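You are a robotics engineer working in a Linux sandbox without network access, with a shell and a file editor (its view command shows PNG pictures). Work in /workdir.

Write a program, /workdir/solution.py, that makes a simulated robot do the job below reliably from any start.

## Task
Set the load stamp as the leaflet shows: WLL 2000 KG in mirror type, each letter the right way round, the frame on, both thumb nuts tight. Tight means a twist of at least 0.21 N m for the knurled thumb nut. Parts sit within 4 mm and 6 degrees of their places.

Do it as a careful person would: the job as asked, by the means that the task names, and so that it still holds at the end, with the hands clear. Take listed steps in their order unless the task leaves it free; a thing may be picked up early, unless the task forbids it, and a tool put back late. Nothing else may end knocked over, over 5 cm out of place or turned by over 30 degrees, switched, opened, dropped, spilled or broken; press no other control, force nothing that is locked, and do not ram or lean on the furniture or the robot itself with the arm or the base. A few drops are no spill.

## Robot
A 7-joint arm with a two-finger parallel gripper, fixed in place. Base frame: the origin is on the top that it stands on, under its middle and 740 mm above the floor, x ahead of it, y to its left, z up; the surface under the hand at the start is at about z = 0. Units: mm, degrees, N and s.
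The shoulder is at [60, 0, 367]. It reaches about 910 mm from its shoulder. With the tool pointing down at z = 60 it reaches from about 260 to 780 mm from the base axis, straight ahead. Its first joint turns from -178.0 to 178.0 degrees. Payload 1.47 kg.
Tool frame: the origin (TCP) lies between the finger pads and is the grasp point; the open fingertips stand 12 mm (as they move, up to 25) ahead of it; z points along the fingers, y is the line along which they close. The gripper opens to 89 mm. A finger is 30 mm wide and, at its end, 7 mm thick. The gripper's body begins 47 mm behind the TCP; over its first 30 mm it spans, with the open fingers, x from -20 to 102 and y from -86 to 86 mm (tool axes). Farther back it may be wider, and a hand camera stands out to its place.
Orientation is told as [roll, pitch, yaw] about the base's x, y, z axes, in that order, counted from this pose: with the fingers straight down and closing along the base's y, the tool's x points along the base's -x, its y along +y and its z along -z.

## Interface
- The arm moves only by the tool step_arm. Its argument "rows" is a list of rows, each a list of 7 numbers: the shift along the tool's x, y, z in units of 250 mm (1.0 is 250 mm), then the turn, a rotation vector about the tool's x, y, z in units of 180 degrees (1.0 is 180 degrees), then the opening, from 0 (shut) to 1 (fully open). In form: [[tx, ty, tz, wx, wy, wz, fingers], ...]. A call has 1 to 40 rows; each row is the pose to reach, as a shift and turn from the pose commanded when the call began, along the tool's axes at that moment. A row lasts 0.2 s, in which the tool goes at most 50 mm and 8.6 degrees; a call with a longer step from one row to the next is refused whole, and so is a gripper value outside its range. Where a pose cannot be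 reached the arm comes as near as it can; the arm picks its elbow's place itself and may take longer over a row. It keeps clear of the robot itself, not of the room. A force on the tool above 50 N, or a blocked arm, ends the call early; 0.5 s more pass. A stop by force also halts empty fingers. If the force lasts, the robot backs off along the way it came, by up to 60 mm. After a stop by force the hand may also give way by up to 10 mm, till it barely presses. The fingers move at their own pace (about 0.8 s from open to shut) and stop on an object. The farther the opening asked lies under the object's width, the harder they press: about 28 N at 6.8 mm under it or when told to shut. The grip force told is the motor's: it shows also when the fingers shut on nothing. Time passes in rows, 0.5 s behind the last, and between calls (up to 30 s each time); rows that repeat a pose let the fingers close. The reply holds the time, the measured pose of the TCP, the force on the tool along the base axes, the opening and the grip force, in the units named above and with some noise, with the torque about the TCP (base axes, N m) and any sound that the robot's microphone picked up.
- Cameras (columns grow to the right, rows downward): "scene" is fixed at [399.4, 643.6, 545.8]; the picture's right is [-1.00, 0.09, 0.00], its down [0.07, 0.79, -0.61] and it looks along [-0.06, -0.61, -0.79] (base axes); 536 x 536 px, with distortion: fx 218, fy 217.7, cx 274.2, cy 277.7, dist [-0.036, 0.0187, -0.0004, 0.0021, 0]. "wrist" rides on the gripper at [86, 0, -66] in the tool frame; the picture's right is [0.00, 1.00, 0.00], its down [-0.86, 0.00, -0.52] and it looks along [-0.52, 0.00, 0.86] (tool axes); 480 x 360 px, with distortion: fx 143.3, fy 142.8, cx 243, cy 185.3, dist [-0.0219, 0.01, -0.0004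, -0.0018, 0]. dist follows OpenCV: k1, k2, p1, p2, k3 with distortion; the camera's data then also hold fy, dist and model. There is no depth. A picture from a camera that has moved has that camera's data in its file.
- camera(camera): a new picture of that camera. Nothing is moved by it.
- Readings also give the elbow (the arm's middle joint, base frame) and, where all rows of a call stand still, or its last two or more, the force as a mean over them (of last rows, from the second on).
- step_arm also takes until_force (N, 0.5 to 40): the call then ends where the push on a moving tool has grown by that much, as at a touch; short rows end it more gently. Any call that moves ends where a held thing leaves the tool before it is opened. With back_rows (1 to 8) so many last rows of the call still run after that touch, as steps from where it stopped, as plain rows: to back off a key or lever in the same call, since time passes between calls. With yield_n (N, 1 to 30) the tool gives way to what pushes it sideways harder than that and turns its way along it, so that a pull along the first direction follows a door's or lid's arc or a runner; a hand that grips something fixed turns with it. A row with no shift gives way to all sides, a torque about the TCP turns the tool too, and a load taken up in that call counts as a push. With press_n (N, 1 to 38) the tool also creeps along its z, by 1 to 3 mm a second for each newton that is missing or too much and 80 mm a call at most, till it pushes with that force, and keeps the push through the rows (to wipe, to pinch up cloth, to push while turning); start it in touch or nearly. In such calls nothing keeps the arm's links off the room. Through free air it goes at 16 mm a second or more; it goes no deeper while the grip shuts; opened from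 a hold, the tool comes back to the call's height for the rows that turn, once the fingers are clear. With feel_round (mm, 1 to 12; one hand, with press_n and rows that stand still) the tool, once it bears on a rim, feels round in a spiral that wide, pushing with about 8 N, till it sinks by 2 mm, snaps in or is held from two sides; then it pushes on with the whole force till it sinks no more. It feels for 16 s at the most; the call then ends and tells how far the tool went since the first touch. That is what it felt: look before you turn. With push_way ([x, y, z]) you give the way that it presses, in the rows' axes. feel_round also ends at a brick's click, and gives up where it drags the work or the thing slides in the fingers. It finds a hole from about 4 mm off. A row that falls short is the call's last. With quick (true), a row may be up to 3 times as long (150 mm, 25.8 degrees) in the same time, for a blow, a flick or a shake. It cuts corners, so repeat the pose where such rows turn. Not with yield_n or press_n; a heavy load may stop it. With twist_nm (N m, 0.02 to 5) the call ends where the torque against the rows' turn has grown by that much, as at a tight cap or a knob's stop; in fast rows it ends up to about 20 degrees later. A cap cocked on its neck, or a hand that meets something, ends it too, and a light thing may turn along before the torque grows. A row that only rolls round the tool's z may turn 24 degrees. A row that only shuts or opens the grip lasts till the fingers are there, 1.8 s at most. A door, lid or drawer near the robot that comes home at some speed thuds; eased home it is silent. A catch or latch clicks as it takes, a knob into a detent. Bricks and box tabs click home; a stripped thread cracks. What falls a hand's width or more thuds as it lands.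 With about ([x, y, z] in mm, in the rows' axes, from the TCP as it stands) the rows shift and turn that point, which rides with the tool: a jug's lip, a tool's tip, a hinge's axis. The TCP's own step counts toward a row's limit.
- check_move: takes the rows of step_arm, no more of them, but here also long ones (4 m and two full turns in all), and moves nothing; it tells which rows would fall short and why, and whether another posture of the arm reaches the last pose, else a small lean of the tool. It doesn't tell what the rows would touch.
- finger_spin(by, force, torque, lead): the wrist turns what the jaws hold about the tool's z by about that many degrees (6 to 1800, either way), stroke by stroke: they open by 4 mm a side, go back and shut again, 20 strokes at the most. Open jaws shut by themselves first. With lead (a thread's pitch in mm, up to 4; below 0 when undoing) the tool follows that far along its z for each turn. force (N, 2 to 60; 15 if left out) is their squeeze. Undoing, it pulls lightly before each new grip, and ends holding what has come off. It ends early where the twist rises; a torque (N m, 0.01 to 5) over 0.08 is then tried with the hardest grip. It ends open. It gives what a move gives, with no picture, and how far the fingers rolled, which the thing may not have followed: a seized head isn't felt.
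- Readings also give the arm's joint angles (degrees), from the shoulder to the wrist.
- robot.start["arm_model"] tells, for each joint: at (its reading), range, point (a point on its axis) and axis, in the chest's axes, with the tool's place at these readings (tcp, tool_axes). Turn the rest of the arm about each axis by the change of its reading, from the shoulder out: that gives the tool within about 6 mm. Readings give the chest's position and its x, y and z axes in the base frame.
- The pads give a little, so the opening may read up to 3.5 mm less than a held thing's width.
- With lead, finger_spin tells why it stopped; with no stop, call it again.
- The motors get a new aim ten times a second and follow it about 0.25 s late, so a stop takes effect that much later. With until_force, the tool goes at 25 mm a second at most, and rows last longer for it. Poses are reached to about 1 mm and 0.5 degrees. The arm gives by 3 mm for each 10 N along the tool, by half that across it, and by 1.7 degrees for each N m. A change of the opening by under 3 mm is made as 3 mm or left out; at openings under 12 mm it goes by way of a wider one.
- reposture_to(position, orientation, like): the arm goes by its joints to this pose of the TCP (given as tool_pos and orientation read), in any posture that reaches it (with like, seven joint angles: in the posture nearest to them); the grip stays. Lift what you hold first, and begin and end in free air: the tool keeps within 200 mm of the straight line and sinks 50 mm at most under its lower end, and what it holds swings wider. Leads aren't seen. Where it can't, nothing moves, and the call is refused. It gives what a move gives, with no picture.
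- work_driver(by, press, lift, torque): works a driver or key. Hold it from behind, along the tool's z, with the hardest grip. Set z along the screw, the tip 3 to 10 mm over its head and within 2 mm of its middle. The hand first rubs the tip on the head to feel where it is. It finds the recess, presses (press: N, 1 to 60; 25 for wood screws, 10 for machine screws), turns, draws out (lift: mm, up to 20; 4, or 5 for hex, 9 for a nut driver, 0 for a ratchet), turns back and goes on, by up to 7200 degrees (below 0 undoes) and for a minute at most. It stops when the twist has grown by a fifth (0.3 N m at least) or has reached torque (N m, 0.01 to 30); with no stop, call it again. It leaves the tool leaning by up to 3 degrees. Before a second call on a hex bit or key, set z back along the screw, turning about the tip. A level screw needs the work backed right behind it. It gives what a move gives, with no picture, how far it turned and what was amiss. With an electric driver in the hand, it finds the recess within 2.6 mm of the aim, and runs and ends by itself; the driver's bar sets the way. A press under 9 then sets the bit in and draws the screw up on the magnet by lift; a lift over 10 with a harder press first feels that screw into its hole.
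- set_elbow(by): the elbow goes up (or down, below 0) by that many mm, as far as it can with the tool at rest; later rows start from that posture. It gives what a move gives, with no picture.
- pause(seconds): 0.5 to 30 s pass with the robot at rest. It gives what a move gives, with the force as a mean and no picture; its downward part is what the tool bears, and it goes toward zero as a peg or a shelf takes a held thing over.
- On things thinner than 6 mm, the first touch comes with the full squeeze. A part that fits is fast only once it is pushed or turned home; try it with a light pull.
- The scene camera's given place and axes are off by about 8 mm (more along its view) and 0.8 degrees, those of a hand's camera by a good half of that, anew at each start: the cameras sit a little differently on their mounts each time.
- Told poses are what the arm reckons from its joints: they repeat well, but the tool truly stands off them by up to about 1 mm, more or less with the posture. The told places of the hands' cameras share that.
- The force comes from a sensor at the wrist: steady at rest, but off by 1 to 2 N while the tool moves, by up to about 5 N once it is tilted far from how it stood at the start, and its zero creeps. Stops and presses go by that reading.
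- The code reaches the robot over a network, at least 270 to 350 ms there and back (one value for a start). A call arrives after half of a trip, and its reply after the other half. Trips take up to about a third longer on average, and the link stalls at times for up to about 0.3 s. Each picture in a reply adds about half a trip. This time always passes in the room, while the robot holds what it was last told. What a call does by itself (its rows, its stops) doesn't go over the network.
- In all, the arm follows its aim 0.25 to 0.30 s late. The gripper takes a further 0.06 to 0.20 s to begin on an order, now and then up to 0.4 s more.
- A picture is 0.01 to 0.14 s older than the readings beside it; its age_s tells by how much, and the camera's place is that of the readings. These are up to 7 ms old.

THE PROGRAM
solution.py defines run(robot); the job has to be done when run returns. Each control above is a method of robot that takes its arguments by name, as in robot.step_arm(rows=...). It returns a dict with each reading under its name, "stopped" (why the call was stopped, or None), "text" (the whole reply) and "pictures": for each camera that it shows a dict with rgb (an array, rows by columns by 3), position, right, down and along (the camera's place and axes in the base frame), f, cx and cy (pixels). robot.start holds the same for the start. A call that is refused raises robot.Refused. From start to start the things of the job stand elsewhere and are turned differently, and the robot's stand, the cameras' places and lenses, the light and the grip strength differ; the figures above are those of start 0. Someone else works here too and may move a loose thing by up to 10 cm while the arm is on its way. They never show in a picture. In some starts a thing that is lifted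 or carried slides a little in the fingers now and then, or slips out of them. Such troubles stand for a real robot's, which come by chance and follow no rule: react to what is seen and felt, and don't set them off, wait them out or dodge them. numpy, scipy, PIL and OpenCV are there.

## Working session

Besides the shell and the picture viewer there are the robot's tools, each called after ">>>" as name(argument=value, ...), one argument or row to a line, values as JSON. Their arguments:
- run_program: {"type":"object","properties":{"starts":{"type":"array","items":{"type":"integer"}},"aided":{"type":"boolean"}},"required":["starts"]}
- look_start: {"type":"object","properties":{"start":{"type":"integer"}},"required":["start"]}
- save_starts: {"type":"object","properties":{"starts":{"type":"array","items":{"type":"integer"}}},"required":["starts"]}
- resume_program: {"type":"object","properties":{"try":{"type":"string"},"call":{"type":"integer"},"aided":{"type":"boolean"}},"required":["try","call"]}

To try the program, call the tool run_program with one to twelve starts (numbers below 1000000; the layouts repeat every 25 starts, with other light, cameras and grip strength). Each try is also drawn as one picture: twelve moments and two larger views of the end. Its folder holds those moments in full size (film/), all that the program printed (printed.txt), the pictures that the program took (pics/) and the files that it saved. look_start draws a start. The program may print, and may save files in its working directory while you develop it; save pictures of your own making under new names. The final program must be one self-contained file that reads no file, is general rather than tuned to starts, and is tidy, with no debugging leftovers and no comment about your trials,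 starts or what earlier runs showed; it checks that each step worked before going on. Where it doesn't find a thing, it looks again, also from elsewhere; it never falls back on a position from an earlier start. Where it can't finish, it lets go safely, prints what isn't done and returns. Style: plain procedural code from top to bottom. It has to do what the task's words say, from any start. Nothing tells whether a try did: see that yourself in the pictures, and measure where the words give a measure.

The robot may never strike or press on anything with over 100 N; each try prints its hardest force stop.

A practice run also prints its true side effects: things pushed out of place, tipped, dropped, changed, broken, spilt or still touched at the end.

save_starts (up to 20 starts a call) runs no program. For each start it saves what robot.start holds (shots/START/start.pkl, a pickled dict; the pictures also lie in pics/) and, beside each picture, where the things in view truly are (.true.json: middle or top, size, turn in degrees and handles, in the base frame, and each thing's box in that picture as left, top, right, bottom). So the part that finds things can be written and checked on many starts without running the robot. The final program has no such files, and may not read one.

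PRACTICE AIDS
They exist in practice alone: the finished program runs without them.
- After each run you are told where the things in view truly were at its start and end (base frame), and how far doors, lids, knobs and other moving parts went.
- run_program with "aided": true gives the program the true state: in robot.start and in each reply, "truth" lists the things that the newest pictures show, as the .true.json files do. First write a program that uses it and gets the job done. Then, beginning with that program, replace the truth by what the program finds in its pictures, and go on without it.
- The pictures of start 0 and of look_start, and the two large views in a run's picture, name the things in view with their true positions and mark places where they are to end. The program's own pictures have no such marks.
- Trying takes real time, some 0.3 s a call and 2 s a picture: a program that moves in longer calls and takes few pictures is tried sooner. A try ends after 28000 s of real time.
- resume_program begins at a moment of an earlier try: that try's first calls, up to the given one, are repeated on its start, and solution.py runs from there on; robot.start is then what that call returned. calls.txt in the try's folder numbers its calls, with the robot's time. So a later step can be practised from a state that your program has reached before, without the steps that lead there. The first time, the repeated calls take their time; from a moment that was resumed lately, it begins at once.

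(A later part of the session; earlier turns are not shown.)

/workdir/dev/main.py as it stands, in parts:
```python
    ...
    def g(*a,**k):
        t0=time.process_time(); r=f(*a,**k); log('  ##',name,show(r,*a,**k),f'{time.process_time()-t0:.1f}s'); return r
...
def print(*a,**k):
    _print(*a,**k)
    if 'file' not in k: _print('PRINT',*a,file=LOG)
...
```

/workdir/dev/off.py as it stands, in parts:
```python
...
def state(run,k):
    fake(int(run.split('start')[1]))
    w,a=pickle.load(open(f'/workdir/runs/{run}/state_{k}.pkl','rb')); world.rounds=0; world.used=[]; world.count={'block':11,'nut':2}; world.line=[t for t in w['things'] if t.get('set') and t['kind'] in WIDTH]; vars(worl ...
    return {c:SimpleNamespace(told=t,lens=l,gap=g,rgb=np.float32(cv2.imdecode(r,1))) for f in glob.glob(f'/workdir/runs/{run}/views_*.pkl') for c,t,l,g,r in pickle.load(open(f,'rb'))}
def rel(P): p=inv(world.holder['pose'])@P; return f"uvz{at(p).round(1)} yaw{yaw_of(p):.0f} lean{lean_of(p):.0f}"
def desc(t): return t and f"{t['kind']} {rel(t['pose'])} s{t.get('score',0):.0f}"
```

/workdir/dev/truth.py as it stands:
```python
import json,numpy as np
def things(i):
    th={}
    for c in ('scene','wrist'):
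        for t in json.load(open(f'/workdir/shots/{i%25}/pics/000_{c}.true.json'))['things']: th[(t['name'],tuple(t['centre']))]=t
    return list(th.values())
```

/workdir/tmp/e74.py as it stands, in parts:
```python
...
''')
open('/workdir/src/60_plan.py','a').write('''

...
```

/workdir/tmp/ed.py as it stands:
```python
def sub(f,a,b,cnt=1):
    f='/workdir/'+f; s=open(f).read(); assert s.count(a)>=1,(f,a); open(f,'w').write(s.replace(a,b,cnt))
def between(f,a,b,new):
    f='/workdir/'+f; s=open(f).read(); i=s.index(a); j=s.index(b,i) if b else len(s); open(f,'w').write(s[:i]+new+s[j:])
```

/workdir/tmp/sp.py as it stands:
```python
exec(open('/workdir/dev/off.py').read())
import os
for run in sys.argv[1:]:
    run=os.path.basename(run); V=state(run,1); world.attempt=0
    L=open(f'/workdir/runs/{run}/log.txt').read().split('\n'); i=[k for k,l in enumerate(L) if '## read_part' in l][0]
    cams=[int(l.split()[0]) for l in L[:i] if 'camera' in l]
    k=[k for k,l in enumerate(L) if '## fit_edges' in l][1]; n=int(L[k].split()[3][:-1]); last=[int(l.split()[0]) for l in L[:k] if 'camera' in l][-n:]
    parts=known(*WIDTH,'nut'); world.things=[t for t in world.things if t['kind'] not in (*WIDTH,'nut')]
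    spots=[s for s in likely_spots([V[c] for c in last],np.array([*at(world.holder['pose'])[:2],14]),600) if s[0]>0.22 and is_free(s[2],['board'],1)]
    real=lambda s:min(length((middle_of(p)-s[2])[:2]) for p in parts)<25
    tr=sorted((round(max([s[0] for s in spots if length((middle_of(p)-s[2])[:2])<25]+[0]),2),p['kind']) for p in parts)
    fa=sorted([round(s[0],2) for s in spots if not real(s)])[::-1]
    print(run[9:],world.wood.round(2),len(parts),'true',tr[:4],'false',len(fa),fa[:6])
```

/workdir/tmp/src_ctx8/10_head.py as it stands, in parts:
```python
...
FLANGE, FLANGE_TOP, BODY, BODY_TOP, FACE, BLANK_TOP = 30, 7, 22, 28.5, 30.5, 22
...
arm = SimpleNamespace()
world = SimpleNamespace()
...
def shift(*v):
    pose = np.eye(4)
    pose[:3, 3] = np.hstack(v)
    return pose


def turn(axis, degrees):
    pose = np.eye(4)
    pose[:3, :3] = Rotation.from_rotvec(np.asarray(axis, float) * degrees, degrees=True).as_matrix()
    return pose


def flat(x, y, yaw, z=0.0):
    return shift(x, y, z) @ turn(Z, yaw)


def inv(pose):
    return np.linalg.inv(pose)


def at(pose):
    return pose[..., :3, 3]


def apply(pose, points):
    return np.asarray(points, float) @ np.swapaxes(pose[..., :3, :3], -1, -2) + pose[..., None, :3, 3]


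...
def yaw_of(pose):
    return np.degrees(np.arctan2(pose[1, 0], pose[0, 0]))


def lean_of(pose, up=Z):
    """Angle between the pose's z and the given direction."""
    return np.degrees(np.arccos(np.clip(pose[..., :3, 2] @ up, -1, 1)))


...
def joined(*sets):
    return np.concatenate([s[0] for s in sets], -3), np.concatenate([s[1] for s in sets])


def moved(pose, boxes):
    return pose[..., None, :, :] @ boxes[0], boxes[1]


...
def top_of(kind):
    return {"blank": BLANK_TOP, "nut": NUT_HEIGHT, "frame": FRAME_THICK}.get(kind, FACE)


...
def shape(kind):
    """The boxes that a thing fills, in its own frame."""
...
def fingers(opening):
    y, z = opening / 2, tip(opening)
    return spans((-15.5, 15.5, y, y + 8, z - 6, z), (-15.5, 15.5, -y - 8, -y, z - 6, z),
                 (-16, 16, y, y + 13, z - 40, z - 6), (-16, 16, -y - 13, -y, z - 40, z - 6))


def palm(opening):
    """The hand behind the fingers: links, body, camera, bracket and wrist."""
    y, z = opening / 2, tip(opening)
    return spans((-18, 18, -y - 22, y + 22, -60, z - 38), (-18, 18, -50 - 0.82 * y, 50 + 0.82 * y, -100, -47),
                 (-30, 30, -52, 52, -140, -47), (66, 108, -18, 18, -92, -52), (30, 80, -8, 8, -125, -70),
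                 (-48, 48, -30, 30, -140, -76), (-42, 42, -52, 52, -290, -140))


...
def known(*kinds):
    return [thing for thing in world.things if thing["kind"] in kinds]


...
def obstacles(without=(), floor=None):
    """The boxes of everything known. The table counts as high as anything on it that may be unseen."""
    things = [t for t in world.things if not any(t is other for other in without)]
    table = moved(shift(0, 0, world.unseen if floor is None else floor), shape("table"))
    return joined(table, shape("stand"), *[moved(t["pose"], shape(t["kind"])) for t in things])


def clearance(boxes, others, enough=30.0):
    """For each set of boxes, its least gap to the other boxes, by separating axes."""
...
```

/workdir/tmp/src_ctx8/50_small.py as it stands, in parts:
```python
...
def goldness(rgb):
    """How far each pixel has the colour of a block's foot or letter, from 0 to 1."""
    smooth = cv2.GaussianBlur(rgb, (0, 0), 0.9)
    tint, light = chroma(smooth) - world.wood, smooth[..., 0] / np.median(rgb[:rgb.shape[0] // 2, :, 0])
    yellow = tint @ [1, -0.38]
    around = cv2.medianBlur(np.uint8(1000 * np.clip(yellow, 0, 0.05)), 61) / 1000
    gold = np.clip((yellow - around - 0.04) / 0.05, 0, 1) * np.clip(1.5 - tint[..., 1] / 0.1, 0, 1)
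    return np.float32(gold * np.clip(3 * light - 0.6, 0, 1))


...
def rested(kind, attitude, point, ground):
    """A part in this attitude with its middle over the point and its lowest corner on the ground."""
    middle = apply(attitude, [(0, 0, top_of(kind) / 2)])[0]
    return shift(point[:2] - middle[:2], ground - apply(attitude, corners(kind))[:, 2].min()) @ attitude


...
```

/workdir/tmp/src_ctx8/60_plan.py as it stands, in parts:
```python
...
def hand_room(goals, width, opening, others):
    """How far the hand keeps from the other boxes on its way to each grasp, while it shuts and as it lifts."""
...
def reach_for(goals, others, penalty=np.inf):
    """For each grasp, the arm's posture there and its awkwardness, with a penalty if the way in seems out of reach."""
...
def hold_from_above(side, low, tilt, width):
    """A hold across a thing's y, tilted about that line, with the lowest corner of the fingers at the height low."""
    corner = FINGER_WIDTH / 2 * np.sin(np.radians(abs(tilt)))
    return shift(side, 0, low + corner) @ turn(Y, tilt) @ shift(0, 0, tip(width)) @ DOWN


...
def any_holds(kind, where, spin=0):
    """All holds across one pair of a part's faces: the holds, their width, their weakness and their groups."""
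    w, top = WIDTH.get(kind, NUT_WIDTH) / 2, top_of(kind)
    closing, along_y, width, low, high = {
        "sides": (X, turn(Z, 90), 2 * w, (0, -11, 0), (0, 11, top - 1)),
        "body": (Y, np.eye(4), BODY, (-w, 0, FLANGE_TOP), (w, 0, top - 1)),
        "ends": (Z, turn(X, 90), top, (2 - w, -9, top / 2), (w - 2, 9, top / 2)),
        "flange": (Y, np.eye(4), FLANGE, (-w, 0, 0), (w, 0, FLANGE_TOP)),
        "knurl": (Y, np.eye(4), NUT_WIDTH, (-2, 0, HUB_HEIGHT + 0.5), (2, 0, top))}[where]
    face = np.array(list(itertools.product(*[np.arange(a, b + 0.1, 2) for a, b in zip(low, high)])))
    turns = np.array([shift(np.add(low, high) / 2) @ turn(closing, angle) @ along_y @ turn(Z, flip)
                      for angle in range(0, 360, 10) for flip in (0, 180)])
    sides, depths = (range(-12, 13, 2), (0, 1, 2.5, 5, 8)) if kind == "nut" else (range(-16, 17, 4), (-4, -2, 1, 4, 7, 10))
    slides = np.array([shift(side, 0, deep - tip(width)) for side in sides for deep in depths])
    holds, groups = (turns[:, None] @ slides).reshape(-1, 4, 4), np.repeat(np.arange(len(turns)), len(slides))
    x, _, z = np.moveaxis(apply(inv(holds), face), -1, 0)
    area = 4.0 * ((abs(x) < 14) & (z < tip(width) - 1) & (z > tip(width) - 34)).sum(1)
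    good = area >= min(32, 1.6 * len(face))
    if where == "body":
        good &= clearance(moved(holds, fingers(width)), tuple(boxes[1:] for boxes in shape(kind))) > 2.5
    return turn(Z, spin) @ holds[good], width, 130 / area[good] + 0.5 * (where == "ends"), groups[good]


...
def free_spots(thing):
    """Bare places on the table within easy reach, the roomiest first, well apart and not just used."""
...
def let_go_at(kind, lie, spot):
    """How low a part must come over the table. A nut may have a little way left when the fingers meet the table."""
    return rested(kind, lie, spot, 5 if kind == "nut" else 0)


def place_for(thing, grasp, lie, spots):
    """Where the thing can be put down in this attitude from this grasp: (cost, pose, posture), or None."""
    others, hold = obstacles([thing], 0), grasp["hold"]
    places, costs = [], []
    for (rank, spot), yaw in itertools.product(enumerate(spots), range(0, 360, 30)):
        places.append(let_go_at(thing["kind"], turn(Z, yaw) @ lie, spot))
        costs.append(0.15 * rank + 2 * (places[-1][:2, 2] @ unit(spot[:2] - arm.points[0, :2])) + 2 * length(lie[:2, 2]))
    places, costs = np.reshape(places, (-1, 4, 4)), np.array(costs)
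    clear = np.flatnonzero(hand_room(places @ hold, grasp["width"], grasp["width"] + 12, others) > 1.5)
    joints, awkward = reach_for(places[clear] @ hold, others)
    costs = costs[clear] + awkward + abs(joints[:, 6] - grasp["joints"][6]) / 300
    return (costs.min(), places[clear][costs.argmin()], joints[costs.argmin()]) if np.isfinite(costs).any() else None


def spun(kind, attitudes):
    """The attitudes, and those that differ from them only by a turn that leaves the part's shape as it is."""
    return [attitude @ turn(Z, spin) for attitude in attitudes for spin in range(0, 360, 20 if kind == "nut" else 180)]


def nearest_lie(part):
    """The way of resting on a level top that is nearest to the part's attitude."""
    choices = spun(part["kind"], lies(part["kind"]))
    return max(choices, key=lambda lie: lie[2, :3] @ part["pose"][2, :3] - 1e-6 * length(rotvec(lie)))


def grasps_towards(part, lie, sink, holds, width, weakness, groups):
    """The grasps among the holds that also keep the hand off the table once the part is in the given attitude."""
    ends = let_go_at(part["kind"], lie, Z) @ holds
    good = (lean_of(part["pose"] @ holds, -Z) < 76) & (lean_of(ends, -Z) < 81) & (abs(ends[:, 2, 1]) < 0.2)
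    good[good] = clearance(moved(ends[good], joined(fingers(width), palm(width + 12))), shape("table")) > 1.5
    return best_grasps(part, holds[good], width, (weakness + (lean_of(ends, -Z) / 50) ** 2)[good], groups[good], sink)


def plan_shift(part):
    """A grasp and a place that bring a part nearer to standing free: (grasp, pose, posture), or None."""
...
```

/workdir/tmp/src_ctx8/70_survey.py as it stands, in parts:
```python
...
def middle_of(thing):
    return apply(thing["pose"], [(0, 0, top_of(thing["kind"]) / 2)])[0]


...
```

```bash
cd /workdir && cat src/20_arm.py
```

```text
# ---------------------------------------------------------------- the arm's joints

def learn_arm(robot):
    start, model = robot.start, robot.start["arm_model"]
    chest = shift(start["chest position"])
    chest[:3, :3] = np.transpose(start["chest axes"])
    arm.robot, arm.held, arm.opening, arm.failed = robot, None, WIDE, []
    arm.zero, arm.limits = np.array(model["at"]), np.array(model["range"])
    arm.axes = unit(np.array(model["axis"]) @ chest[:3, :3].T)
    arm.points = apply(chest, model["point"])
    arm.tool = chest @ shift(model["tcp"])
    arm.tool[:3, :3] = Rotation.from_matrix(chest[:3, :3] @ np.transpose(model["tool_axes"])).as_matrix()
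    note(start, True)


def forward(joints):
    """For rows of joint angles: the tool's poses, the joints' axes and points on them."""
    angles = np.radians(joints - arm.zero)[..., None, None]
    rot, pos = np.tile(np.eye(3), (len(joints), 1, 1)), np.zeros((len(joints), 3))
    axes, points = [], []
    for j in range(7):
        cross = np.cross(np.eye(3), arm.axes[j])
        axes.append(rot @ arm.axes[j])
        points.append(rot @ arm.points[j] + pos)
        rot = rot @ (np.eye(3) + np.sin(angles[:, j]) * cross + (1 - np.cos(angles[:, j])) * (cross @ cross))
        pos = points[-1] - rot @ arm.points[j]
    poses = np.tile(np.eye(4), (len(joints), 1, 1))
    poses[:, :3, :3], poses[:, :3, 3] = rot, pos
    return poses @ arm.tool, np.stack(axes, 1), np.stack(points, 1)


def jacobian(joints):
    """For rows of joint angles: the tool's poses, and how each joint shifts (in units of 300 mm) and turns the tool."""
    poses, axes, points = forward(joints)
    return poses, np.concatenate([np.cross(axes, at(poses)[:, None] - points) / 300, axes], 2)


def agility(joints):
    """How well the tool can move in its worst direction; 0 in a singular posture."""
    return np.linalg.svd(jacobian(joints)[1], compute_uv=False)[:, -1]


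def solve_joints(goals, joints, rounds=30, settle=0.0):
    """Works rows of joint angles towards the goals; also tells which rows got there."""
    low, high = arm.limits[:, 0] + 7, arm.limits[:, 1] - 7
    low[3], high[3] = 36, arm.limits[3, 1] - 0.5
    joints = np.clip(joints, low, high)
    for k in range(rounds + 1):
        poses, jac = jacobian(joints)
        miss = np.hstack([(at(goals) - at(poses)) / 300, np.radians(rotvec(goals @ inv(poses)))])
        if k == rounds:
            return joints, length(miss) < 0.002
        wish = -np.radians(joints) * [0, 0, 1, 0, 0.1, 0, 0.1] * (settle if k < rounds - 8 else 0)
        miss = miss * np.minimum(1, 0.5 / (length(miss)[:, None] + 1e-9)) - np.einsum("nj,njk->nk", wish, jac)
        jac = jac * np.where((joints <= low) | (joints >= high), 0.2, 1)[..., None]
        step = np.linalg.solve(np.swapaxes(jac, 1, 2) @ jac + 2e-4 * np.eye(6), miss[..., None])
        step = (jac @ step)[..., 0] + wish
        joints = np.clip(joints + np.degrees(np.clip(step, -0.5, 0.5)), low, high)


def limb(start, way, reach, radius):
    side = unit(np.cross(way, [0.02, 0.01, 1]))
    poses = np.tile(np.eye(4), (len(start), 1, 1, 1))
    poses[:, 0, :3] = np.stack([side, np.cross(way, side), way, start + way * reach / 2], 2)
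    return poses, np.array([[radius, radius, reach / 2]])


def arm_room(joints, others):
    """How far the wrist, forearm and elbow keep from the other boxes in each posture."""
    _, axes, points = forward(joints)
    forearm = limb(points[:, 4] + 42 * axes[:, 4], -axes[:, 4], 380, 50)
    elbow = limb(points[:, 3] - 90 * axes[:, 3], axes[:, 3], 180, 70)
    return clearance(joined(forearm, elbow), others)


def postures(goals, others):
    """The easiest clear posture for each tool pose, and its awkwardness (infinite if there is none)."""
    goals = np.array(goals).reshape(-1, 4, 4)
    if not len(goals):
        return np.zeros((0, 7)), np.zeros(0)
    wrists = at(goals) - 200 * goals[:, :3, 2] - arm.points[0]
    seeds = np.array([[0, 20, 0, 120, 0, 30, 0], [-40, 30, 50, 130, -60, 40, 0], [40, 30, -50, 130, 60, 40, 0],
                      [0, 20, 0, 140, 0, -40, 0], [0, 30, 0, 130, 100, 50, 0], [0, 30, 0, 130, -100, 50, 0],
                      [-20, 20, 30, 150, 145, -15, 0], [20, 20, -30, 150, -145, -15, 0]], float)
    joints = np.repeat(seeds[None], len(goals), 0)
    joints[..., 0] += np.degrees(np.arctan2(wrists[:, 1], wrists[:, 0]))[:, None]
    joints, goals = joints.reshape(-1, 7), np.repeat(goals, len(seeds), 0)
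    rest = inv(forward(joints)[0]) @ goals
    joints[:, 6] = np.degrees(np.arctan2(rest[:, 1, 0] - rest[:, 0, 1], rest[:, 0, 0] + rest[:, 1, 1]))
    joints, good = solve_joints(goals, joints, settle=0.2)
    cost = (joints / [1e3, 1e3, 50, 1e3, 90, 1e3, 250]) ** 2
    cost = cost.sum(1) + np.clip(2 - abs(joints[..., None] - arm.limits).min((1, 2)) / 10, 0, 2)
    cost += np.clip(3 - joints[:, 3] / 20, 0, 2) + sum(3 * (abs(joints - bad).max(1) < 25) for bad in arm.failed)
    higher = solve_joints(shift(0, 0, 18) @ goals, joints, 3)[0]
    cost += 150 * np.clip(0.085 - np.minimum(agility(joints), agility(higher)), 0, 1)
    good[good] = arm_room(joints[good], others) > 8
    cost = np.where(good, cost, np.inf).reshape(-1, len(seeds))
    return joints.reshape(-1, len(seeds), 7)[np.arange(len(cost)), cost.argmin(1)], cost.min(1)


# ---------------------------------------------------------------- moving

def note(reply, anew=False):
    """Takes in the readings of a reply, and keeps the pose that is commanded in step with them."""
    arm.reply = reply
    arm.joints = np.array(reply["joint angles"], float)
    arm.pose = shift(reply["tool_pos"])
    arm.pose[:3, :3] = Rotation.from_euler("xyz", reply["orientation"], degrees=True).as_matrix()
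    arm.pose = arm.pose @ DOWN
    arm.force = np.array(reply.get("mean force", reply["wrist_force"]), float)
    if anew:
        arm.aim = arm.pose.copy()
    if arm.held:
        arm.held["pose"] = arm.pose @ inv(arm.hold)
    return reply


def check_hold():
    if arm.held and abs(arm.reply["opening"] - arm.width) > 4:
        raise Trouble(f"the {arm.held['kind']} has slipped in the fingers")


def rows_to(poses, pace, spin=8.0):
    """Rows that lead through the poses in steps of at most pace mm and spin degrees."""
    rows, last = [], arm.aim
    for pose in poses:
        way, swing = at(pose) - at(last), rotvec(pose @ inv(last))
        count = int(max(1, np.ceil(length(way) / pace), np.ceil(length(swing) / spin)))
        for part in np.arange(1, count + 1) / count:
            step = turn(swing, part) @ last
            step[:3, 3] = at(last) + part * way
            step = inv(arm.aim) @ step
            rows.append([*(at(step) / 250).tolist(), *(rotvec(step) / 180).tolist(), arm.opening / WIDE])
        last = pose
    return rows


def move(*poses, pace=30.0, spin=8.0, rest=0, **how):
    """Moves the tool in straight lines through the poses; tells whether a touch or twist, if asked for, ended it."""
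    rows = rows_to(poses, pace, spin)
    if len(rows) + rest > 40:
        rows = rows_to(poses, pace * len(rows) / (39 - rest - len(poses)), 8.0)
    reply = arm.robot.step_arm(rows=rows + rows[-1:] * rest, **how)
    arm.aim = poses[-1].copy()
    miss = length(at(arm.aim) - reply["tool_pos"])
    note(reply, bool(reply["stopped"]) or miss > 1.4)
    check_hold()
    if (reply["stopped"] and not how) or (miss > 6 and not reply["stopped"] and "press_n" not in how):
        raise Trouble(f"a move ended early ({reply['stopped']})")
    return bool(reply["stopped"])


def touch(goal, force, expected, pace=2.0):
    """Moves slowly towards a pose till something resists, and tries again if that is farther off than expected."""
    for _ in range(2):
        if not move(goal, pace=pace, until_force=force) or length(at(goal) - at(arm.pose)) < expected:
            break
    return length(at(goal) - at(arm.pose))


def grip(opening):
    arm.opening = float(np.clip(opening, 0, WIDE))
    move(arm.aim, rest=2)
    return arm.reply["opening"]


def load_boxes():
    """The hand and what it holds, in the tool's frame."""
    width = arm.reply["opening"]
    boxes = joined(fingers(width), palm(width))
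    return joined(boxes, moved(inv(arm.hold), shape(arm.held["kind"]))) if arm.held else boxes


def way_is_clear(stations, others, margin):
    """Whether the joints can run straight through these postures with room to spare."""
    joints = np.vstack([np.linspace(a, b, int(abs(b - a).max() / 2.5) + 2) for a, b in zip(stations, stations[1:])])
    poses = forward(joints)[0]
    room = np.minimum(clearance(moved(poses, load_boxes()), others), arm_room(joints, others))
    from_ends = np.minimum(abs(joints - joints[0]).max(1) / 2 + room[0], abs(joints - joints[-1]).max(1) / 2 + room[-1])
    return bool(room[-1] > 0 and (room >= np.minimum(margin, from_ends - 3)).all())


def hops(first, last):
    """Splits a run of the joints into pieces along which the tool keeps near a straight line."""
    path = at(forward(np.linspace(first, last, 9))[0])
    bulge = length(path - np.linspace(path[0], path[-1], 9)).max()
    if bulge < 130 and path[:, 2].min() > min(path[0, 2], path[-1, 2]) - 30 and abs(last - first).max() < 170:
        return [last]
    return hops(first, (first + last) / 2) + hops((first + last) / 2, last)


def way_to(joints):
    """The postures along the lowest clear way to the given one; None if there is no such way."""
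    others = obstacles([arm.held])
    for margin, tuck, rise in itertools.product((22, 6), (0, 0.35, 0.7, 1), (0, 40, 100, 180, 280)):
        ends = np.array([arm.joints, joints])
        if rise:
            ends = solve_joints(shift(0, 0, rise) @ forward(ends)[0], ends, 12)[0]
        tucked = ends + tuck * ([0, -15, 0, 115, 0, 80, 0] - ends) * [0, 1, 1, 1, 1, 1, 0]
        stations = [arm.joints, ends[0], tucked[0], tucked[1], ends[1], joints]
        stations = [a for a, b in zip(stations, stations[1:]) if abs(a - b).max() > 0.01] + [joints]
        if len(stations) == 1 or way_is_clear(stations, others, margin):
            return [stop for a, b in zip(stations, stations[1:]) for stop in hops(a, b)] or [joints]
    return None


def swing_to(pose, joints, halvings=3):
    """Takes the arm by its joints to a pose, in shorter hops if a long one is refused; tells whether it got there."""
    angles = Rotation.from_matrix((pose @ DOWN)[:3, :3]).as_euler("xyz", degrees=True)
    try:
        note(arm.robot.reposture_to(position=at(pose).tolist(), orientation=angles.tolist(), like=joints.tolist()), True)
    except arm.robot.Refused:
        half = (arm.joints + joints) / 2
        return halvings and swing_to(forward(half[None])[0][0], half, halvings - 1) and swing_to(pose, joints, halvings - 1)
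    check_hold()
    if arm.reply["stopped"] or length(at(arm.pose) - at(pose)) > 8:
        arm.failed.append(joints)
        raise Trouble(f"a move ended early ({arm.reply['stopped']})")
    return True


def try_travel(goal, joints):
    """Takes the tool through free air to a pose, in a posture like the given one; tells whether it got there."""
    (joints,), (reached,) = solve_joints(goal[None], joints[None], 15)
    stops = way_to(joints) if reached else None
    if stops and all(swing_to(goal if stop is stops[-1] else forward(stop[None])[0][0], stop) for stop in stops):
        return True
    arm.failed.append(joints)
    return False


def travel(goal, joints=None):
    """Takes the tool through free air to a pose, in a posture like the given one if possible, or else from farther out."""
    outward = unit((at(goal) - arm.points[0]) * [1, 1, 0])
    for attempt, out in enumerate((0, 0, 0, 25, 50)):
        station = shift(out * outward) @ goal
        if attempt or joints is None:
            joints = postures(station, obstacles([arm.held]))[0][0]
        if try_travel(station, joints):
            return out and move(goal, pace=10)
    raise Trouble("no clear way leads to a pose")
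```

```bash
cd /workdir && sed -i 's/np.clip(yellow, 0, 0.05)), 61)/np.clip(yellow, 0, 0.03)), 61)/' src/50_small.py && time (ls -d runs/031_* runs/030_* | OMP_NUM_THREADS=1 xargs -P2 -n12 python3 tmp/sp.py | sort | cut -c1-150)
```

```text
305 [-0.3  -0.71] 13 true [(0.23, 'blank'), (0.67, 'T'), (0.71, 'nut'), (0.71, 'nut')] false 0 []
307 [-0.25 -0.67] 13 true [(0.71, 'nut'), (0.74, 'nut'), (0.83, '0'), (0.87, 'blank')] false 0 []
308 [-0.2 -0.6] 13 true [(0.52, 'T'), (0.68, 'nut'), (0.71, '4'), (0.71, 'nut')] false 2 [0.29, 0.22]
309 [-0.1  -0.33] 13 true [(0.56, 'blank'), (0.59, 'T'), (0.67, 'nut'), (0.71, 'nut')] false 2 [0.28, 0.24]
310 [-0.15 -0.55] 13 true [(0.41, '0'), (0.69, 'T'), (0.69, 'nut'), (0.72, '4')] false 0 []
311 [-0.24 -0.63] 13 true [(0.39, 'blank'), (0.68, 'nut'), (0.68, 'nut'), (0.79, 'T')] false 0 []
312 [ 0.06 -0.11] 13 true [(0.42, 'T'), (0.55, 'blank'), (0.57, 'L'), (0.68, 'nut')] false 0 []
313 [-0.19 -0.56] 12 true [(0.44, 'L'), (0.58, 'T'), (0.66, 'nut'), (0.67, 'nut')] false 1 [1.15]
314 [-0.28 -0.67] 13 true [(0.44, 'T'), (0.64, 'nut'), (0.71, 'nut'), (0.85, 'L')] false 1 [0.23]
315 [-0.19 -0.55] 12 true [(0.32, 'T'), (0.49, 'L'), (0.7, 'blank'), (0.71, 'nut')] false 1 [0.58]
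316 [-0.18 -0.49] 13 true [(0.65, 'blank'), (0.67, 'nut'), (0.69, 'nut'), (0.9, '4')] false 0 []
317 [-0.14 -0.48] 13 true [(0.69, 'nut'), (0.72, 'nut'), (0.82, 'T'), (0.99, 'W')] false 0 []
400 [-0.21 -0.61] 13 true [(0.67, 'blank'), (0.67, 'nut'), (0.73, 'nut'), (0.77, 'T')] false 0 []
401 [-0.23 -0.6 ] 13 true [(0.5, 'T'), (0.55, 'blank'), (0.66, '4'), (0.72, 'W')] false 0 []
402 [-0.18 -0.52] 12 true [(0.53, 'T'), (0.63, 'blank'), (0.67, 'nut'), (0.72, 'nut')] false 2 [1.14, 0.94]
403 [-0.17 -0.53] 13 true [(0.59, 'blank'), (0.6, 'T'), (0.61, 'nut'), (0.65, 'nut')] false 0 []
404 [-0.16 -0.44] 12 true [(0.67, 'nut'), (0.7, 'nut'), (0.91, 'T'), (1.02, 'blank')] false 5 [1.25, 0.51, 0.38, 0.36, 0.34]
405 [-0.23 -0.64] 13 true [(0, 'blank'), (0.6, 'T'), (0.68, 'nut'), (0.71, 'nut')] false 4 [0.8, 0.36, 0.27, 0.26]
406 [-0.19 -0.55] 13 true [(0.47, 'T'), (0.59, 'L'), (0.68, '4'), (0.72, 'nut')] false 0 []
407 [-0.14 -0.47] 13 true [(0.69, 'nut'), (0.71, 'nut'), (0.81, '0'), (0.82, '4')] false 0 []
413 [-0.22 -0.65] 13 true [(0.62, 'T'), (0.66, 'nut'), (0.7, 'nut'), (0.74, 'L')] false 0 []
414 [-0.19 -0.55] 13 true [(0.45, 'T'), (0.64, 'nut'), (0.73, 'nut'), (0.76, 'blank')] false 0 []
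418 [-0.22 -0.61] 13 true [(0.45, 'blank'), (0.6, '0'), (0.65, 'nut'), (0.73, 'nut')] false 1 [0.23]
419 [-0.22 -0.65] 12 true [(0.63, 'nut'), (0.63, 'nut'), (0.91, '4'), (1.03, 'T')] false 5 [0.55, 0.32, 0.3, 0.29, 0.24]
real	0m42.916s
user	1m19.013s
sys	0m2.262s
```

```bash
cd /workdir && sed -i 's/np.clip(yellow, 0, 0.03)), 61)/np.clip(yellow, 0.012, 0.06)), 61)/; s/(yellow - around - 0.04)/(yellow - around - 0.028)/' src/50_small.py && time (ls -d runs/031_* runs/030_* | OMP_NUM_THREADS=1 xargs -P2 -n12 python3 tmp/sp.py | sort | cut -c1-150)
```

```text
305 [-0.3  -0.71] 13 true [(0.29, 'blank'), (0.71, 'nut'), (0.71, 'nut'), (1.02, '4')] false 2 [0.27, 0.25]
307 [-0.25 -0.67] 13 true [(0.71, 'nut'), (0.74, 'nut'), (0.93, 'blank'), (1.1, '0')] false 1 [0.24]
308 [-0.2 -0.6] 13 true [(0.62, 'T'), (0.68, 'nut'), (0.71, 'nut'), (0.86, '4')] false 2 [0.55, 0.4]
309 [-0.1  -0.33] 13 true [(0.67, 'nut'), (0.7, 'blank'), (0.71, 'nut'), (0.91, 'T')] false 2 [0.38, 0.38]
310 [-0.15 -0.55] 13 true [(0.41, '0'), (0.69, 'nut'), (0.75, 'nut'), (0.79, 'blank')] false 0 []
311 [-0.24 -0.63] 13 true [(0.43, 'blank'), (0.68, 'nut'), (0.68, 'nut'), (0.99, '4')] false 0 []
312 [ 0.06 -0.11] 13 true [(0.6, 'T'), (0.68, 'blank'), (0.68, 'nut'), (0.69, 'L')] false 0 []
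313 [-0.19 -0.56] 12 true [(0.44, 'L'), (0.66, 'nut'), (0.67, 'nut'), (0.7, 'T')] false 1 [1.17]
314 [-0.28 -0.67] 13 true [(0.64, 'nut'), (0.71, 'nut'), (0.78, 'T'), (1.04, 'blank')] false 2 [0.24, 0.23]
315 [-0.19 -0.55] 12 true [(0.53, 'T'), (0.71, 'blank'), (0.71, 'nut'), (0.73, 'nut')] false 4 [0.8, 0.31, 0.3, 0.3]
316 [-0.18 -0.49] 13 true [(0.67, 'nut'), (0.69, 'nut'), (0.7, 'blank'), (1.04, '4')] false 1 [0.23]
317 [-0.14 -0.48] 13 true [(0.69, 'nut'), (0.72, 'nut'), (1.13, 'T'), (1.13, 'W')] false 0 []
400 [-0.21 -0.61] 13 true [(0.67, 'nut'), (0.73, 'blank'), (0.73, 'nut'), (0.96, '4')] false 0 []
401 [-0.23 -0.6 ] 13 true [(0.55, 'blank'), (0.66, 'T'), (0.72, 'nut'), (0.74, 'nut')] false 0 []
402 [-0.18 -0.52] 12 true [(0.63, 'blank'), (0.67, 'nut'), (0.69, 'T'), (0.72, 'nut')] false 3 [1.16, 1.1, 0.22]
403 [-0.17 -0.53] 13 true [(0.61, 'blank'), (0.61, 'nut'), (0.65, 'nut'), (0.88, 'T')] false 0 []
404 [-0.16 -0.44] 12 true [(0.67, 'nut'), (0.7, 'nut'), (0.89, 'T'), (0.96, '4')] false 3 [1.28, 0.46, 0.33]
405 [-0.23 -0.64] 13 true [(0.24, 'blank'), (0.68, 'nut'), (0.71, 'nut'), (0.98, '0')] false 5 [0.8, 0.53, 0.44, 0.26, 0.24]
406 [-0.19 -0.55] 13 true [(0.66, 'T'), (0.72, 'nut'), (0.74, 'nut'), (0.82, 'L')] false 0 []
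407 [-0.14 -0.47] 13 true [(0.69, 'nut'), (0.71, 'nut'), (0.97, 'blank'), (1.0, '0')] false 0 []
413 [-0.22 -0.65] 13 true [(0.66, 'nut'), (0.7, 'nut'), (0.78, 'L'), (0.79, 'T')] false 0 []
414 [-0.19 -0.55] 13 true [(0.63, 'nut'), (0.73, 'nut'), (0.81, 'T'), (1.01, 'blank')] false 0 []
418 [-0.22 -0.61] 13 true [(0.52, 'blank'), (0.65, 'nut'), (0.69, '0'), (0.73, 'nut')] false 2 [0.29, 0.24]
419 [-0.22 -0.65] 12 true [(0.63, 'nut'), (0.63, 'nut'), (1.13, '4'), (1.15, 'L')] false 6 [0.62, 0.46, 0.4, 0.34, 0.33, 0.26]
real	0m42.348s
user	1m17.768s
sys	0m1.941s
```

```bash
cd /workdir && grep -n "plan_shift\|PRINT" runs/031_start403/log.txt | cut -c1-220 | head -50; ls runs/031_start403 | head -40
```

```text
335:  ## plan_shift L uvz[-368.1  212.     0. ] yaw128 lean0 s177 -> w22 cost2.2 tilt40 to uvz[-178.6 -146.1    0. ] yaw-178 lean0 tilt40 2.2s
346:PRINT Trouble in setting block 3 (L): the L has slipped in the fingers.
367:  ## plan_shift L uvz[-377.6  222.9    8. ] yaw-78 lean90 s186 -> w30 cost4.4 tilt40 to uvz[ 75.8 143.3   8. ] yaw153 lean90 tilt40 1.5s
406:  ## plan_shift L uvz[ 75.3 144.1   8. ] yaw4 lean90 s128 -> w22 cost4.2 tilt50 to uvz[ -78.7 -142.5    0. ] yaw2 lean0 tilt40 0.4s
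501:PRINT Trouble in setting block 4 (blank): the blank has slipped in the fingers.
527:  ## plan_shift blank uvz[-144.9  -41.4   16.3] yaw66 lean105 s107 -> w30 cost2.7 tilt5 to uvz[-189.2 -146.5   16.3] yaw92 lean105 tilt5 5.1s
564:  ## plan_shift blank uvz[-185.5 -139.9   16.3] yaw44 lean105 s122 -> w12 cost0.8 tilt5 to uvz[ -10.8 -100.    16.3] yaw92 lean105 tilt5 1.4s
599:  ## plan_shift blank uvz[-10.6 -99.5  16.3] yaw90 lean105 s120 -> w12 cost0.9 tilt5 to uvz[-151.4  -85.1   16.3] yaw92 lean105 tilt5 1.2s
634:  ## plan_shift blank uvz[-150.9  -85.4   16.3] yaw94 lean105 s114 -> w12 cost0.8 tilt5 to uvz[-109.3 -143.6   16.3] yaw92 lean105 tilt5 1.5s
665:  ## plan_shift blank uvz[-111.1 -143.8   16.3] yaw95 lean105 s115 -> w12 cost0.8 tilt5 to uvz[-136.1   80.9   16.3] yaw62 lean105 tilt5 1.5s
700:  ## plan_shift blank uvz[-135.9   81.7   16.3] yaw62 lean105 s114 -> w12 cost0.8 tilt5 to uvz[ 81.6 148.9  16.3] yaw62 lean105 tilt5 1.3s
735:  ## plan_shift blank uvz[ 81.9 148.6  16.3] yaw61 lean105 s100 -> w12 cost0.9 tilt5 to uvz[-189.2 -146.5   16.3] yaw92 lean105 tilt5 1.3s
747:PRINT Trouble in setting block 4 (blank): the blank has slipped in the fingers.
751:PRINT Trouble in setting block 4 (blank): a move ended early (stopped in row 1: the held thing left the tool; the commanded pose is now the measured one).
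773:  ## plan_shift blank uvz[ 66.5 113.5   6. ] yaw-17 lean90 s138 -> w22 cost9.3 tilt50 to uvz[ -0.2 -99.6   0. ] yaw2 lean0 tilt40 0.2s
791:PRINT Trouble in setting block 4 (blank): no clear way leads to a pose.
829:  ## plan_shift blank uvz[-79.4 162.9   6. ] yaw-28 lean90 s114 -> w22 cost5.6 tilt50 to uvz[ -78.7 -142.5    0. ] yaw-148 lean0 tilt40 0.2s
884:PRINT Trouble in setting block 4 (blank): the blank has slipped in the fingers.
910:  ## plan_shift blank uvz[ -84.2 -147.4   16.3] yaw51 lean105 s120 -> w12 cost0.9 tilt5 to uvz[-189.2 -146.5   16.3] yaw92 lean105 tilt5 1.3s
945:  ## plan_shift blank uvz[-188.5 -146.7   16.3] yaw93 lean105 s116 -> w12 cost0.8 tilt5 to uvz[ 81.6 148.9  16.3] yaw62 lean105 tilt5 1.5s
980:  ## plan_shift blank uvz[ 81.8 150.4  16.3] yaw58 lean105 s98 -> w12 cost0.9 tilt5 to uvz[ -10.8 -100.    16.3] yaw92 lean105 tilt5 1.4s
1015:  ## plan_shift blank uvz[-11.7 -99.9  16.3] yaw93 lean105 s111 -> w12 cost0.9 tilt5 to uvz[-109.3 -143.6   16.3] yaw92 lean105 tilt5 1.2s
1050:  ## plan_shift blank uvz[-109.  -143.9   16.3] yaw92 lean105 s110 -> w12 cost0.8 tilt5 to uvz[-189.2 -146.5   16.3] yaw92 lean105 tilt5 1.3s
1085:  ## plan_shift blank uvz[-191.3 -146.1   16.3] yaw90 lean105 s106 -> w12 cost0.8 tilt5 to uvz[-136.1   80.9   16.3] yaw62 lean105 tilt5 1.5s
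1120:  ## plan_shift blank uvz[-135.4   81.2   16.3] yaw61 lean105 s116 -> w12 cost0.8 tilt5 to uvz[ 81.6 148.9  16.3] yaw62 lean105 tilt5 1.2s
1155:  ## plan_shift blank uvz[ 83.4 149.2  16.3] yaw60 lean105 s101 -> w12 cost0.9 tilt5 to uvz[-109.3 -143.6   16.3] yaw92 lean105 tilt5 1.4s
1190:PRINT Trouble in setting block 4 (blank): the fingers cannot get at the blank.
1194:  ## plan_shift blank uvz[-109.3 -143.3   16.3] yaw90 lean105 s109 -> w12 cost0.8 tilt5 to uvz[-189.2 -146.5   16.3] yaw92 lean105 tilt5 1.4s
1229:  ## plan_shift blank uvz[-190.1 -146.6   16.3] yaw94 lean105 s117 -> w12 cost0.8 tilt5 to uvz[ -10.8 -100.    16.3] yaw92 lean105 tilt5 1.5s
1264:  ## plan_shift blank uvz[-10.3 -99.8  16.3] yaw92 lean105 s123 -> w12 cost0.9 tilt5 to uvz[-136.1   80.9   16.3] yaw62 lean105 tilt5 1.3s
1299:  ## plan_shift blank uvz[-135.9   81.6   16.3] yaw60 lean105 s115 -> w12 cost0.8 tilt5 to uvz[-109.3 -143.6   16.3] yaw92 lean105 tilt5 1.5s
1334:  ## plan_shift blank uvz[-109.5 -144.    16.3] yaw94 lean105 s114 -> w12 cost0.8 tilt5 to uvz[-189.2 -146.5   16.3] yaw92 lean105 tilt5 1.5s
1369:  ## plan_shift blank uvz[-188.8 -145.8   16.3] yaw91 lean105 s115 -> w12 cost0.8 tilt5 to uvz[ 81.6 148.9  16.3] yaw62 lean105 tilt5 1.5s
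1404:  ## plan_shift blank uvz[ 81.9 149.3  16.3] yaw60 lean105 s102 -> w12 cost0.9 tilt5 to uvz[ -10.8 -100.    16.3] yaw92 lean105 tilt5 1.3s
1416:PRINT Trouble in setting block 4 (blank): the blank has slipped in the fingers.
1418:PRINT GAVE UP
calls.txt
film
film.png
log.txt
pics
printed.txt
solution.py
state_1.pkl
state_2.pkl
state_3.pkl
state_4.pkl
state_T1040.pkl
state_T249.pkl
state_T356.pkl
state_T539.pkl
state_T541.pkl
state_T572.pkl
state_T645.pkl
state_T874.pkl
views_0.pkl
views_120.pkl
views_180.pkl
views_60.pkl
```

```bash
cd /workdir/tmp && cat > e1.py <<'EOF'
from ed import *
sub('src/60_plan.py','(-4, -2, 1, 4, 7, 10))','(-8, -6, -4, -2, 1, 4, 7, 10))')
between('src/60_plan.py','def place_for(','def spun(','''def righting_costs(part, places, others):
    """For each place of a lying part, how hard it is to come at it slantwise from its top, so as to stand it up."""
    slantwise = hold_from_above(top_of(part["kind"]) / 2, 4, 55, BODY)
    hands = np.array([flat(*at(place)[:2], yaw_of(place @ turn(Y, -90))) @ slantwise for place in places]).reshape(-1, 4, 4)
    return np.where(hand_room(hands, BODY, BODY + 15, others) > 1.5, reach_for(hands, others)[1].clip(0, 9), 9)


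def place_for(thing, grasp, lie, spots):
    """Where the thing can be put down in this attitude from this grasp: (cost, pose, posture), or None."""
    others, hold = obstacles([thing], 0), grasp["hold"]
    places = np.reshape([let_go_at(thing["kind"], turn(Z, yaw) @ lie, spot) for spot in spots for yaw in range(0, 360, 30)], (-1, 4, 4))
    clear = np.flatnonzero(hand_room(places @ hold, grasp["width"], grasp["width"] + 12, others) > 1.5)
    joints, awkward = reach_for(places[clear] @ hold, others)
    costs = 0.15 * (clear // 12) + awkward + abs(joints[:, 6] - grasp["joints"][6]) / 300
    if 45 < lean_of(lie) < 135:
        costs += righting_costs(thing, places[clear], others)
    return (costs.min(), places[clear][costs.argmin()], joints[costs.argmin()]) if np.isfinite(costs).any() else None


''')
EOF
python3 e1.py; cat > t1.py <<'EOF'
exec(open('/workdir/dev/off.py').read())
for run,tag in (('031_start403','T874'),):
    V=state(run,tag); world.attempt=0; arm.held=None
    b=known('blank')[0]
    for k in range(4):
        t0=time.time(); r=plan_shift(b)
        print(desc(b),'->',r and f"w{r[0]['width']:.0f} cost{r[0]['cost']:.1f} tilt{lean_of(b['pose']@r[0]['hold'],-Z):.0f} to {rel(r[1])} tilt{lean_of(r[1]@r[0]['hold'],-Z):.0f}", at(inv(r[0]['hold'])@shift(0,0,11)), round(time.time()-t0,1))
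        b['pose']=r[1]; world.used.append(at(r[1]))
        if lean_of(b['pose'])<4: break
EOF
python3 t1.py; cat mc.py
```

```text
blank uvz[-109.3 -143.3   16.3] yaw90 lean105 s109 -> w12 cost0.8 tilt5 to uvz[-187.6 -151.8   16.3] yaw122 lean105 tilt5 [ 3.53 -0.   18.57] 2.5
blank uvz[-187.6 -151.8   16.3] yaw122 lean105 s109 -> w12 cost0.8 tilt5 to uvz[-137.3   75.5   16.3] yaw92 lean105 tilt5 [ 3.53 -0.   18.57] 2.4
blank uvz[-137.3   75.5   16.3] yaw92 lean105 s109 -> w12 cost0.8 tilt5 to uvz[-60.6 163.7  16.3] yaw-58 lean105 tilt5 [ 3.53 -0.   18.57] 2.4
blank uvz[-60.6 163.7  16.3] yaw-58 lean105 s109 -> w12 cost0.9 tilt5 to uvz[101.6 144.3  16.3] yaw-88 lean105 tilt5 [ 4.49  0.   18.49] 2.3
exec(open('/workdir/dev/off.py').read())
rng=np.random.default_rng(int(sys.argv[1])); mode=sys.argv[2]; N=int(sys.argv[3]); res=[]
t0=time.time()
while len(res)<N:
    i=rng.integers(25); fake(i); T=from_truth(true_things(i)); world.things=[t for t in T if t['kind'] in (*LARGE,'leaflet','4','T','nut')]; world.holder=of(T,'holder')[0]; world.frame=of(T,'frame')[0]; world.unseen=42; world.used=[]
    feet = [apply(thing["pose"], [(x, y, 0) for x in (-85, 85) for y in (-120, 120)]) for thing in known("board")]+[at(t['pose']) for t in T]+[np.zeros(3)]
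    world.table = cv2.convexHull(np.float32(np.vstack(feet)[:, :2]))
    for _ in range(200):
        p=at(world.holder['pose']@shift(rng.uniform(-450,450),rng.uniform(-272,246),0)); r=length(p[:2]-[60,0])
        under=abs(p[0])<148 and -131<p[1]<231
        if not under and ((mode=='near' and r<290) or (mode=='far' and 740<r<840)) and clearance((shift(p+[0,0,15])[None],np.array([[1,1,15.]])),obstacles([],-100))[0]>22: break
    else: continue
    kind=rng.choice(LINE); k=rng.choice(3,p=[.7,.2,.1]); b=dict(kind=kind,pose=rested(kind,turn(Z,rng.uniform(0,360))@lies(kind)[k],p,0),score=100); world.things.append(b)
    g=k==0 and setting_grasp(b,on_holder(0,15)); how='set' if g and g['cost']<9 else None
    if not how:
        s=plan_shift(b); how=s and ('skew' if s[0]['width']%0.5 else 'shift')
    if not how:
        try: plan_drag(b); how='drag'
        except Trouble: how='NONE'
    res.append(how)
    if time.time()-t0>240: break
    if how in('drag','NONE'): print(i,kind,k,p.round(),round(r),how,'leaflet',round(clearance((shift(p)[None],np.ones((1,3))),moved(known('leaflet')[0]['pose'],shape('leaflet')),200)[0]),flush=True)
print({h:res.count(h) for h in set(res)})
```

```bash
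cd /workdir/tmp && cat > t2.py <<'EOF'
exec(open('/workdir/dev/off.py').read())
V=state('031_start403','T874'); world.attempt=0; arm.held=None
b=known('blank')[0]
r=plan_shift(b); b['pose']=r[1]
for kind in ('blank','L','0','W','KG'):
  part=dict(b,kind=kind); part['pose']=rested(kind,shift(-at(b['pose']))@b['pose'],middle_of(b),0)
  world.things=[t for t in world.things if t is not b]
  for where in ('sides',):
    holds,width,weak,groups=any_holds(kind,where)
    ends=let_go_at(kind,np.eye(4),Z)@holds
    g1=(lean_of(part["pose"] @ holds, -Z) < 76) & (lean_of(ends, -Z) < 81) & (abs(ends[:, 2, 1]) < 0.2)
    c1=clearance(moved(ends[g1], joined(fingers(width), palm(width + 12))), shape("table"))
    c2=clearance(moved(part['pose']@holds[g1], joined(fingers(width), palm(width + 12))), shape("table"))
    m=np.minimum(c1,c2); k=m.argmax()
    print(kind,len(holds),g1.sum(),(c1>1.5).sum(),(m>1.5).sum(),m.max().round(1),lean_of(ends[g1][k],-Z).round(),weak[g1][k].round(1), [ (round(g['cost'],1),round(lean_of(part['pose']@g['hold'],-Z))) for g in grasps_towards(part,np.eye(4),0,holds,width,weak,groups)])
EOF
python3 t2.py
```

```text
blank 4956 822 204 17 6.2 70.0 2.7 []
L 5116 848 311 42 7.8 30.0 2.0 [(np.float64(5.2), 25)]
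0 5116 848 311 42 7.8 30.0 2.0 [(np.float64(5.2), 25)]
W 5116 848 310 41 7.8 30.0 2.0 [(np.float64(5.6), 25)]
KG 5112 848 309 40 7.7 30.0 2.0 [(np.float64(5.6), 25)]
```

```bash
cd /workdir/tmp && cat > t2.py <<'EOF'
exec(open('/workdir/dev/off.py').read())
V=state('031_start403','T874'); world.attempt=0; arm.held=None
b=known('blank')[0]
r=plan_shift(b); b['pose']=r[1]
print(b['pose'], arm.failed)
others=obstacles([b],0)
print('rc',righting_costs(b,b['pose'][None],others))
for kind in ('blank',):
  part=b
  for where in ('sides',):
    holds,width,weak,groups=any_holds(kind,where)
    ends=let_go_at(kind,np.eye(4),Z)@holds
    g1=(lean_of(part["pose"] @ holds, -Z) < 76) & (lean_of(ends, -Z) < 81) & (abs(ends[:, 2, 1]) < 0.2)
    c1=clearance(moved(ends[g1], joined(fingers(width), palm(width + 12))), shape("table"))
    c2=clearance(moved(part['pose']@holds[g1], joined(fingers(width), palm(width + 12))), shape("table"))
    m=np.minimum(c1,c2)>1.5
    H=holds[g1][m]; G=part['pose']@H
    print(np.c_[lean_of(G,-Z),lean_of(ends[g1][m],-Z),G[:,2,0],weak[g1][m],c1[m],c2[m],hand_room(G,width,width+9,others),reach_for(G,others)[1]])
print([(apply(inv(world.holder['pose']),[s])[0].round(),s) for s in free_spots(b)])
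for s in free_spots(b):
    P=np.array([let_go_at('blank',turn(Z,y)@nearest_lie(b),s) for y in range(0,360,30)])
    print(righting_costs(b,P,others))
EOF
python3 t2.py
```

```text
[[  0.87   0.13   0.48  54.89]
 [  0.5   -0.22  -0.84 549.2 ]
 [  0.     0.97  -0.26  16.3 ]
 [  0.     0.     0.     1.  ]] [array([ 85.91,  38.8 ,  -0.25, 105.62,  -2.72,  75.51,  -2.7 ]), array([ 85.86,  38.8 ,  -0.2 , 105.62,  -2.75,  75.51,  -2.68]), array([ 85.86,  38.8 ,  -0.2 , 105.62,  -2.75,  75.51,  -2.68]), array([85.8 , 42.55, -0.2 , 98.66, -2.75, 78.72, -2.88]), array([85.74, 46.61, -0.19, 91.1 , -2.74, 82.22, -3.08])]
rc [0.47]
[[ 34.93  70.    -0.57   2.5    2.43   8.98  -7.91   0.86]
 [ 34.93  70.    -0.57   1.41   1.75   7.35  -9.87   0.86]
 [ 34.93  70.    -0.57   2.71   6.19   6.69  -7.91   0.86]
 [ 34.93  70.    -0.57   1.62   5.5    5.05  -9.87   0.85]
 [ 34.93  70.    -0.57   1.2    4.82   3.42 -11.82   0.84]
 [ 34.93  70.    -0.57   0.93   4.14   1.78 -13.77   0.84]
 [ 34.93  70.    -0.57   3.25   9.95   4.4   -7.91   0.86]
 [ 34.93  70.    -0.57   2.03   9.26   2.76  -9.87   0.85]
 [ 64.93  40.     0.91   2.95   6.5    2.94 -14.03    inf]
 [ 64.93  40.     0.91   1.71   4.97   2.09 -14.88    inf]
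 [ 64.93  40.     0.91   2.95   3.93   6.56 -10.41    inf]
 [ 64.93  40.     0.91   1.71   2.4    5.72 -11.26    inf]
 [ 74.93  30.     0.97   3.25   5.68   3.41  -9.45   3.82]
 [ 74.93  30.     0.97   1.81   3.95   2.89  -9.97   3.82]
 [ 74.93  30.     0.97   1.2    2.21   2.37 -10.49   3.82]
 [ 74.93  30.     0.97   3.61   3.68   7.27  -5.59   3.85]
 [ 74.93  30.     0.97   2.17   1.95   6.75  -6.11   3.85]]
[(array([-179., -146.,    0.]), array([ 60.2, 540. ,   0. ])), (array([  -0., -100.,    0.]), array([100.2, 360. ,   0. ])), (array([-70., 158.,   0.]), array([360.2, 420. ,   0. ])), (array([-142.,  -65.,    0.]), array([140.2, 500. ,   0. ])), (array([113.,  85.,   0.]), array([280.2, 240. ,   0. ])), (array([ 79., -77.,   0.]), array([120.2, 280. ,   0. ]))]
[9.   0.47 1.38 0.7  9.   9.   9.   9.   9.   9.   9.   9.  ]
[9.   9.   9.   9.   0.69 1.45 2.11 3.22 9.   9.   9.   9.  ]
[9.   9.   9.   9.   9.   9.   9.   0.56 0.8  1.21 4.22 9.  ]
[9. 9. 9. 9. 9. 9. 9. 9. 9. 9. 9. 9.]
[0.91 9.   9.   9.   9.   1.78 0.85 9.   9.   9.   9.   9.  ]
[9.   9.   9.   9.   9.   9.   2.07 2.69 9.   9.   9.   9.  ]
```

```bash
cd /workdir/tmp && cat >> t2.py <<'EOF'
for t in world.things:
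    if t is not b:
        r=hand_room(G,width,width+9,moved(t['pose'],shape(t['kind'])))
        if r.min()<10: print(desc(t),r)
print(hand_room(G,width,width+9,shape('table')),hand_room(G,width,width+9,shape('stand')))
EOF
python3 t2.py | tail -5
```

```text
W uvz[76.  0. 15.] yaw-0 lean0 s162 [12.   12.   12.   12.   12.   12.   12.   12.   12.   12.   12.   12.    7.19  7.19  7.19 11.19 11.19]
L uvz[55.  0. 15.] yaw-0 lean0 s122 [12.   12.   12.   12.   12.   12.   12.   12.   12.   12.   12.   12.    3.67  3.67  3.67  7.67  7.67]
KG uvz[-78.6 -74.8   0. ] yaw-79 lean0 s331 [ -7.91  -9.87  -7.91  -9.87 -11.82 -13.77  -7.91  -9.87 -14.03 -14.88 -10.41 -11.26  -9.45  -9.97 -10.49  -5.59  -6.11]
L uvz[39.  0. 15.] yaw-0 lean0 s177 [12.   12.   12.   12.   12.   12.   12.   12.   12.   12.   12.   12.    0.14  0.14  0.14  4.14  4.14]
[8.98 7.35 6.69 5.05 3.42 1.78 4.4  2.76 2.94 2.09 6.56 5.72 3.41 2.89 2.37 7.27 6.75] [12. 12. 12. 12. 12. 12. 12. 12. 12. 12. 12. 12. 12. 12. 12. 12. 12.]
```

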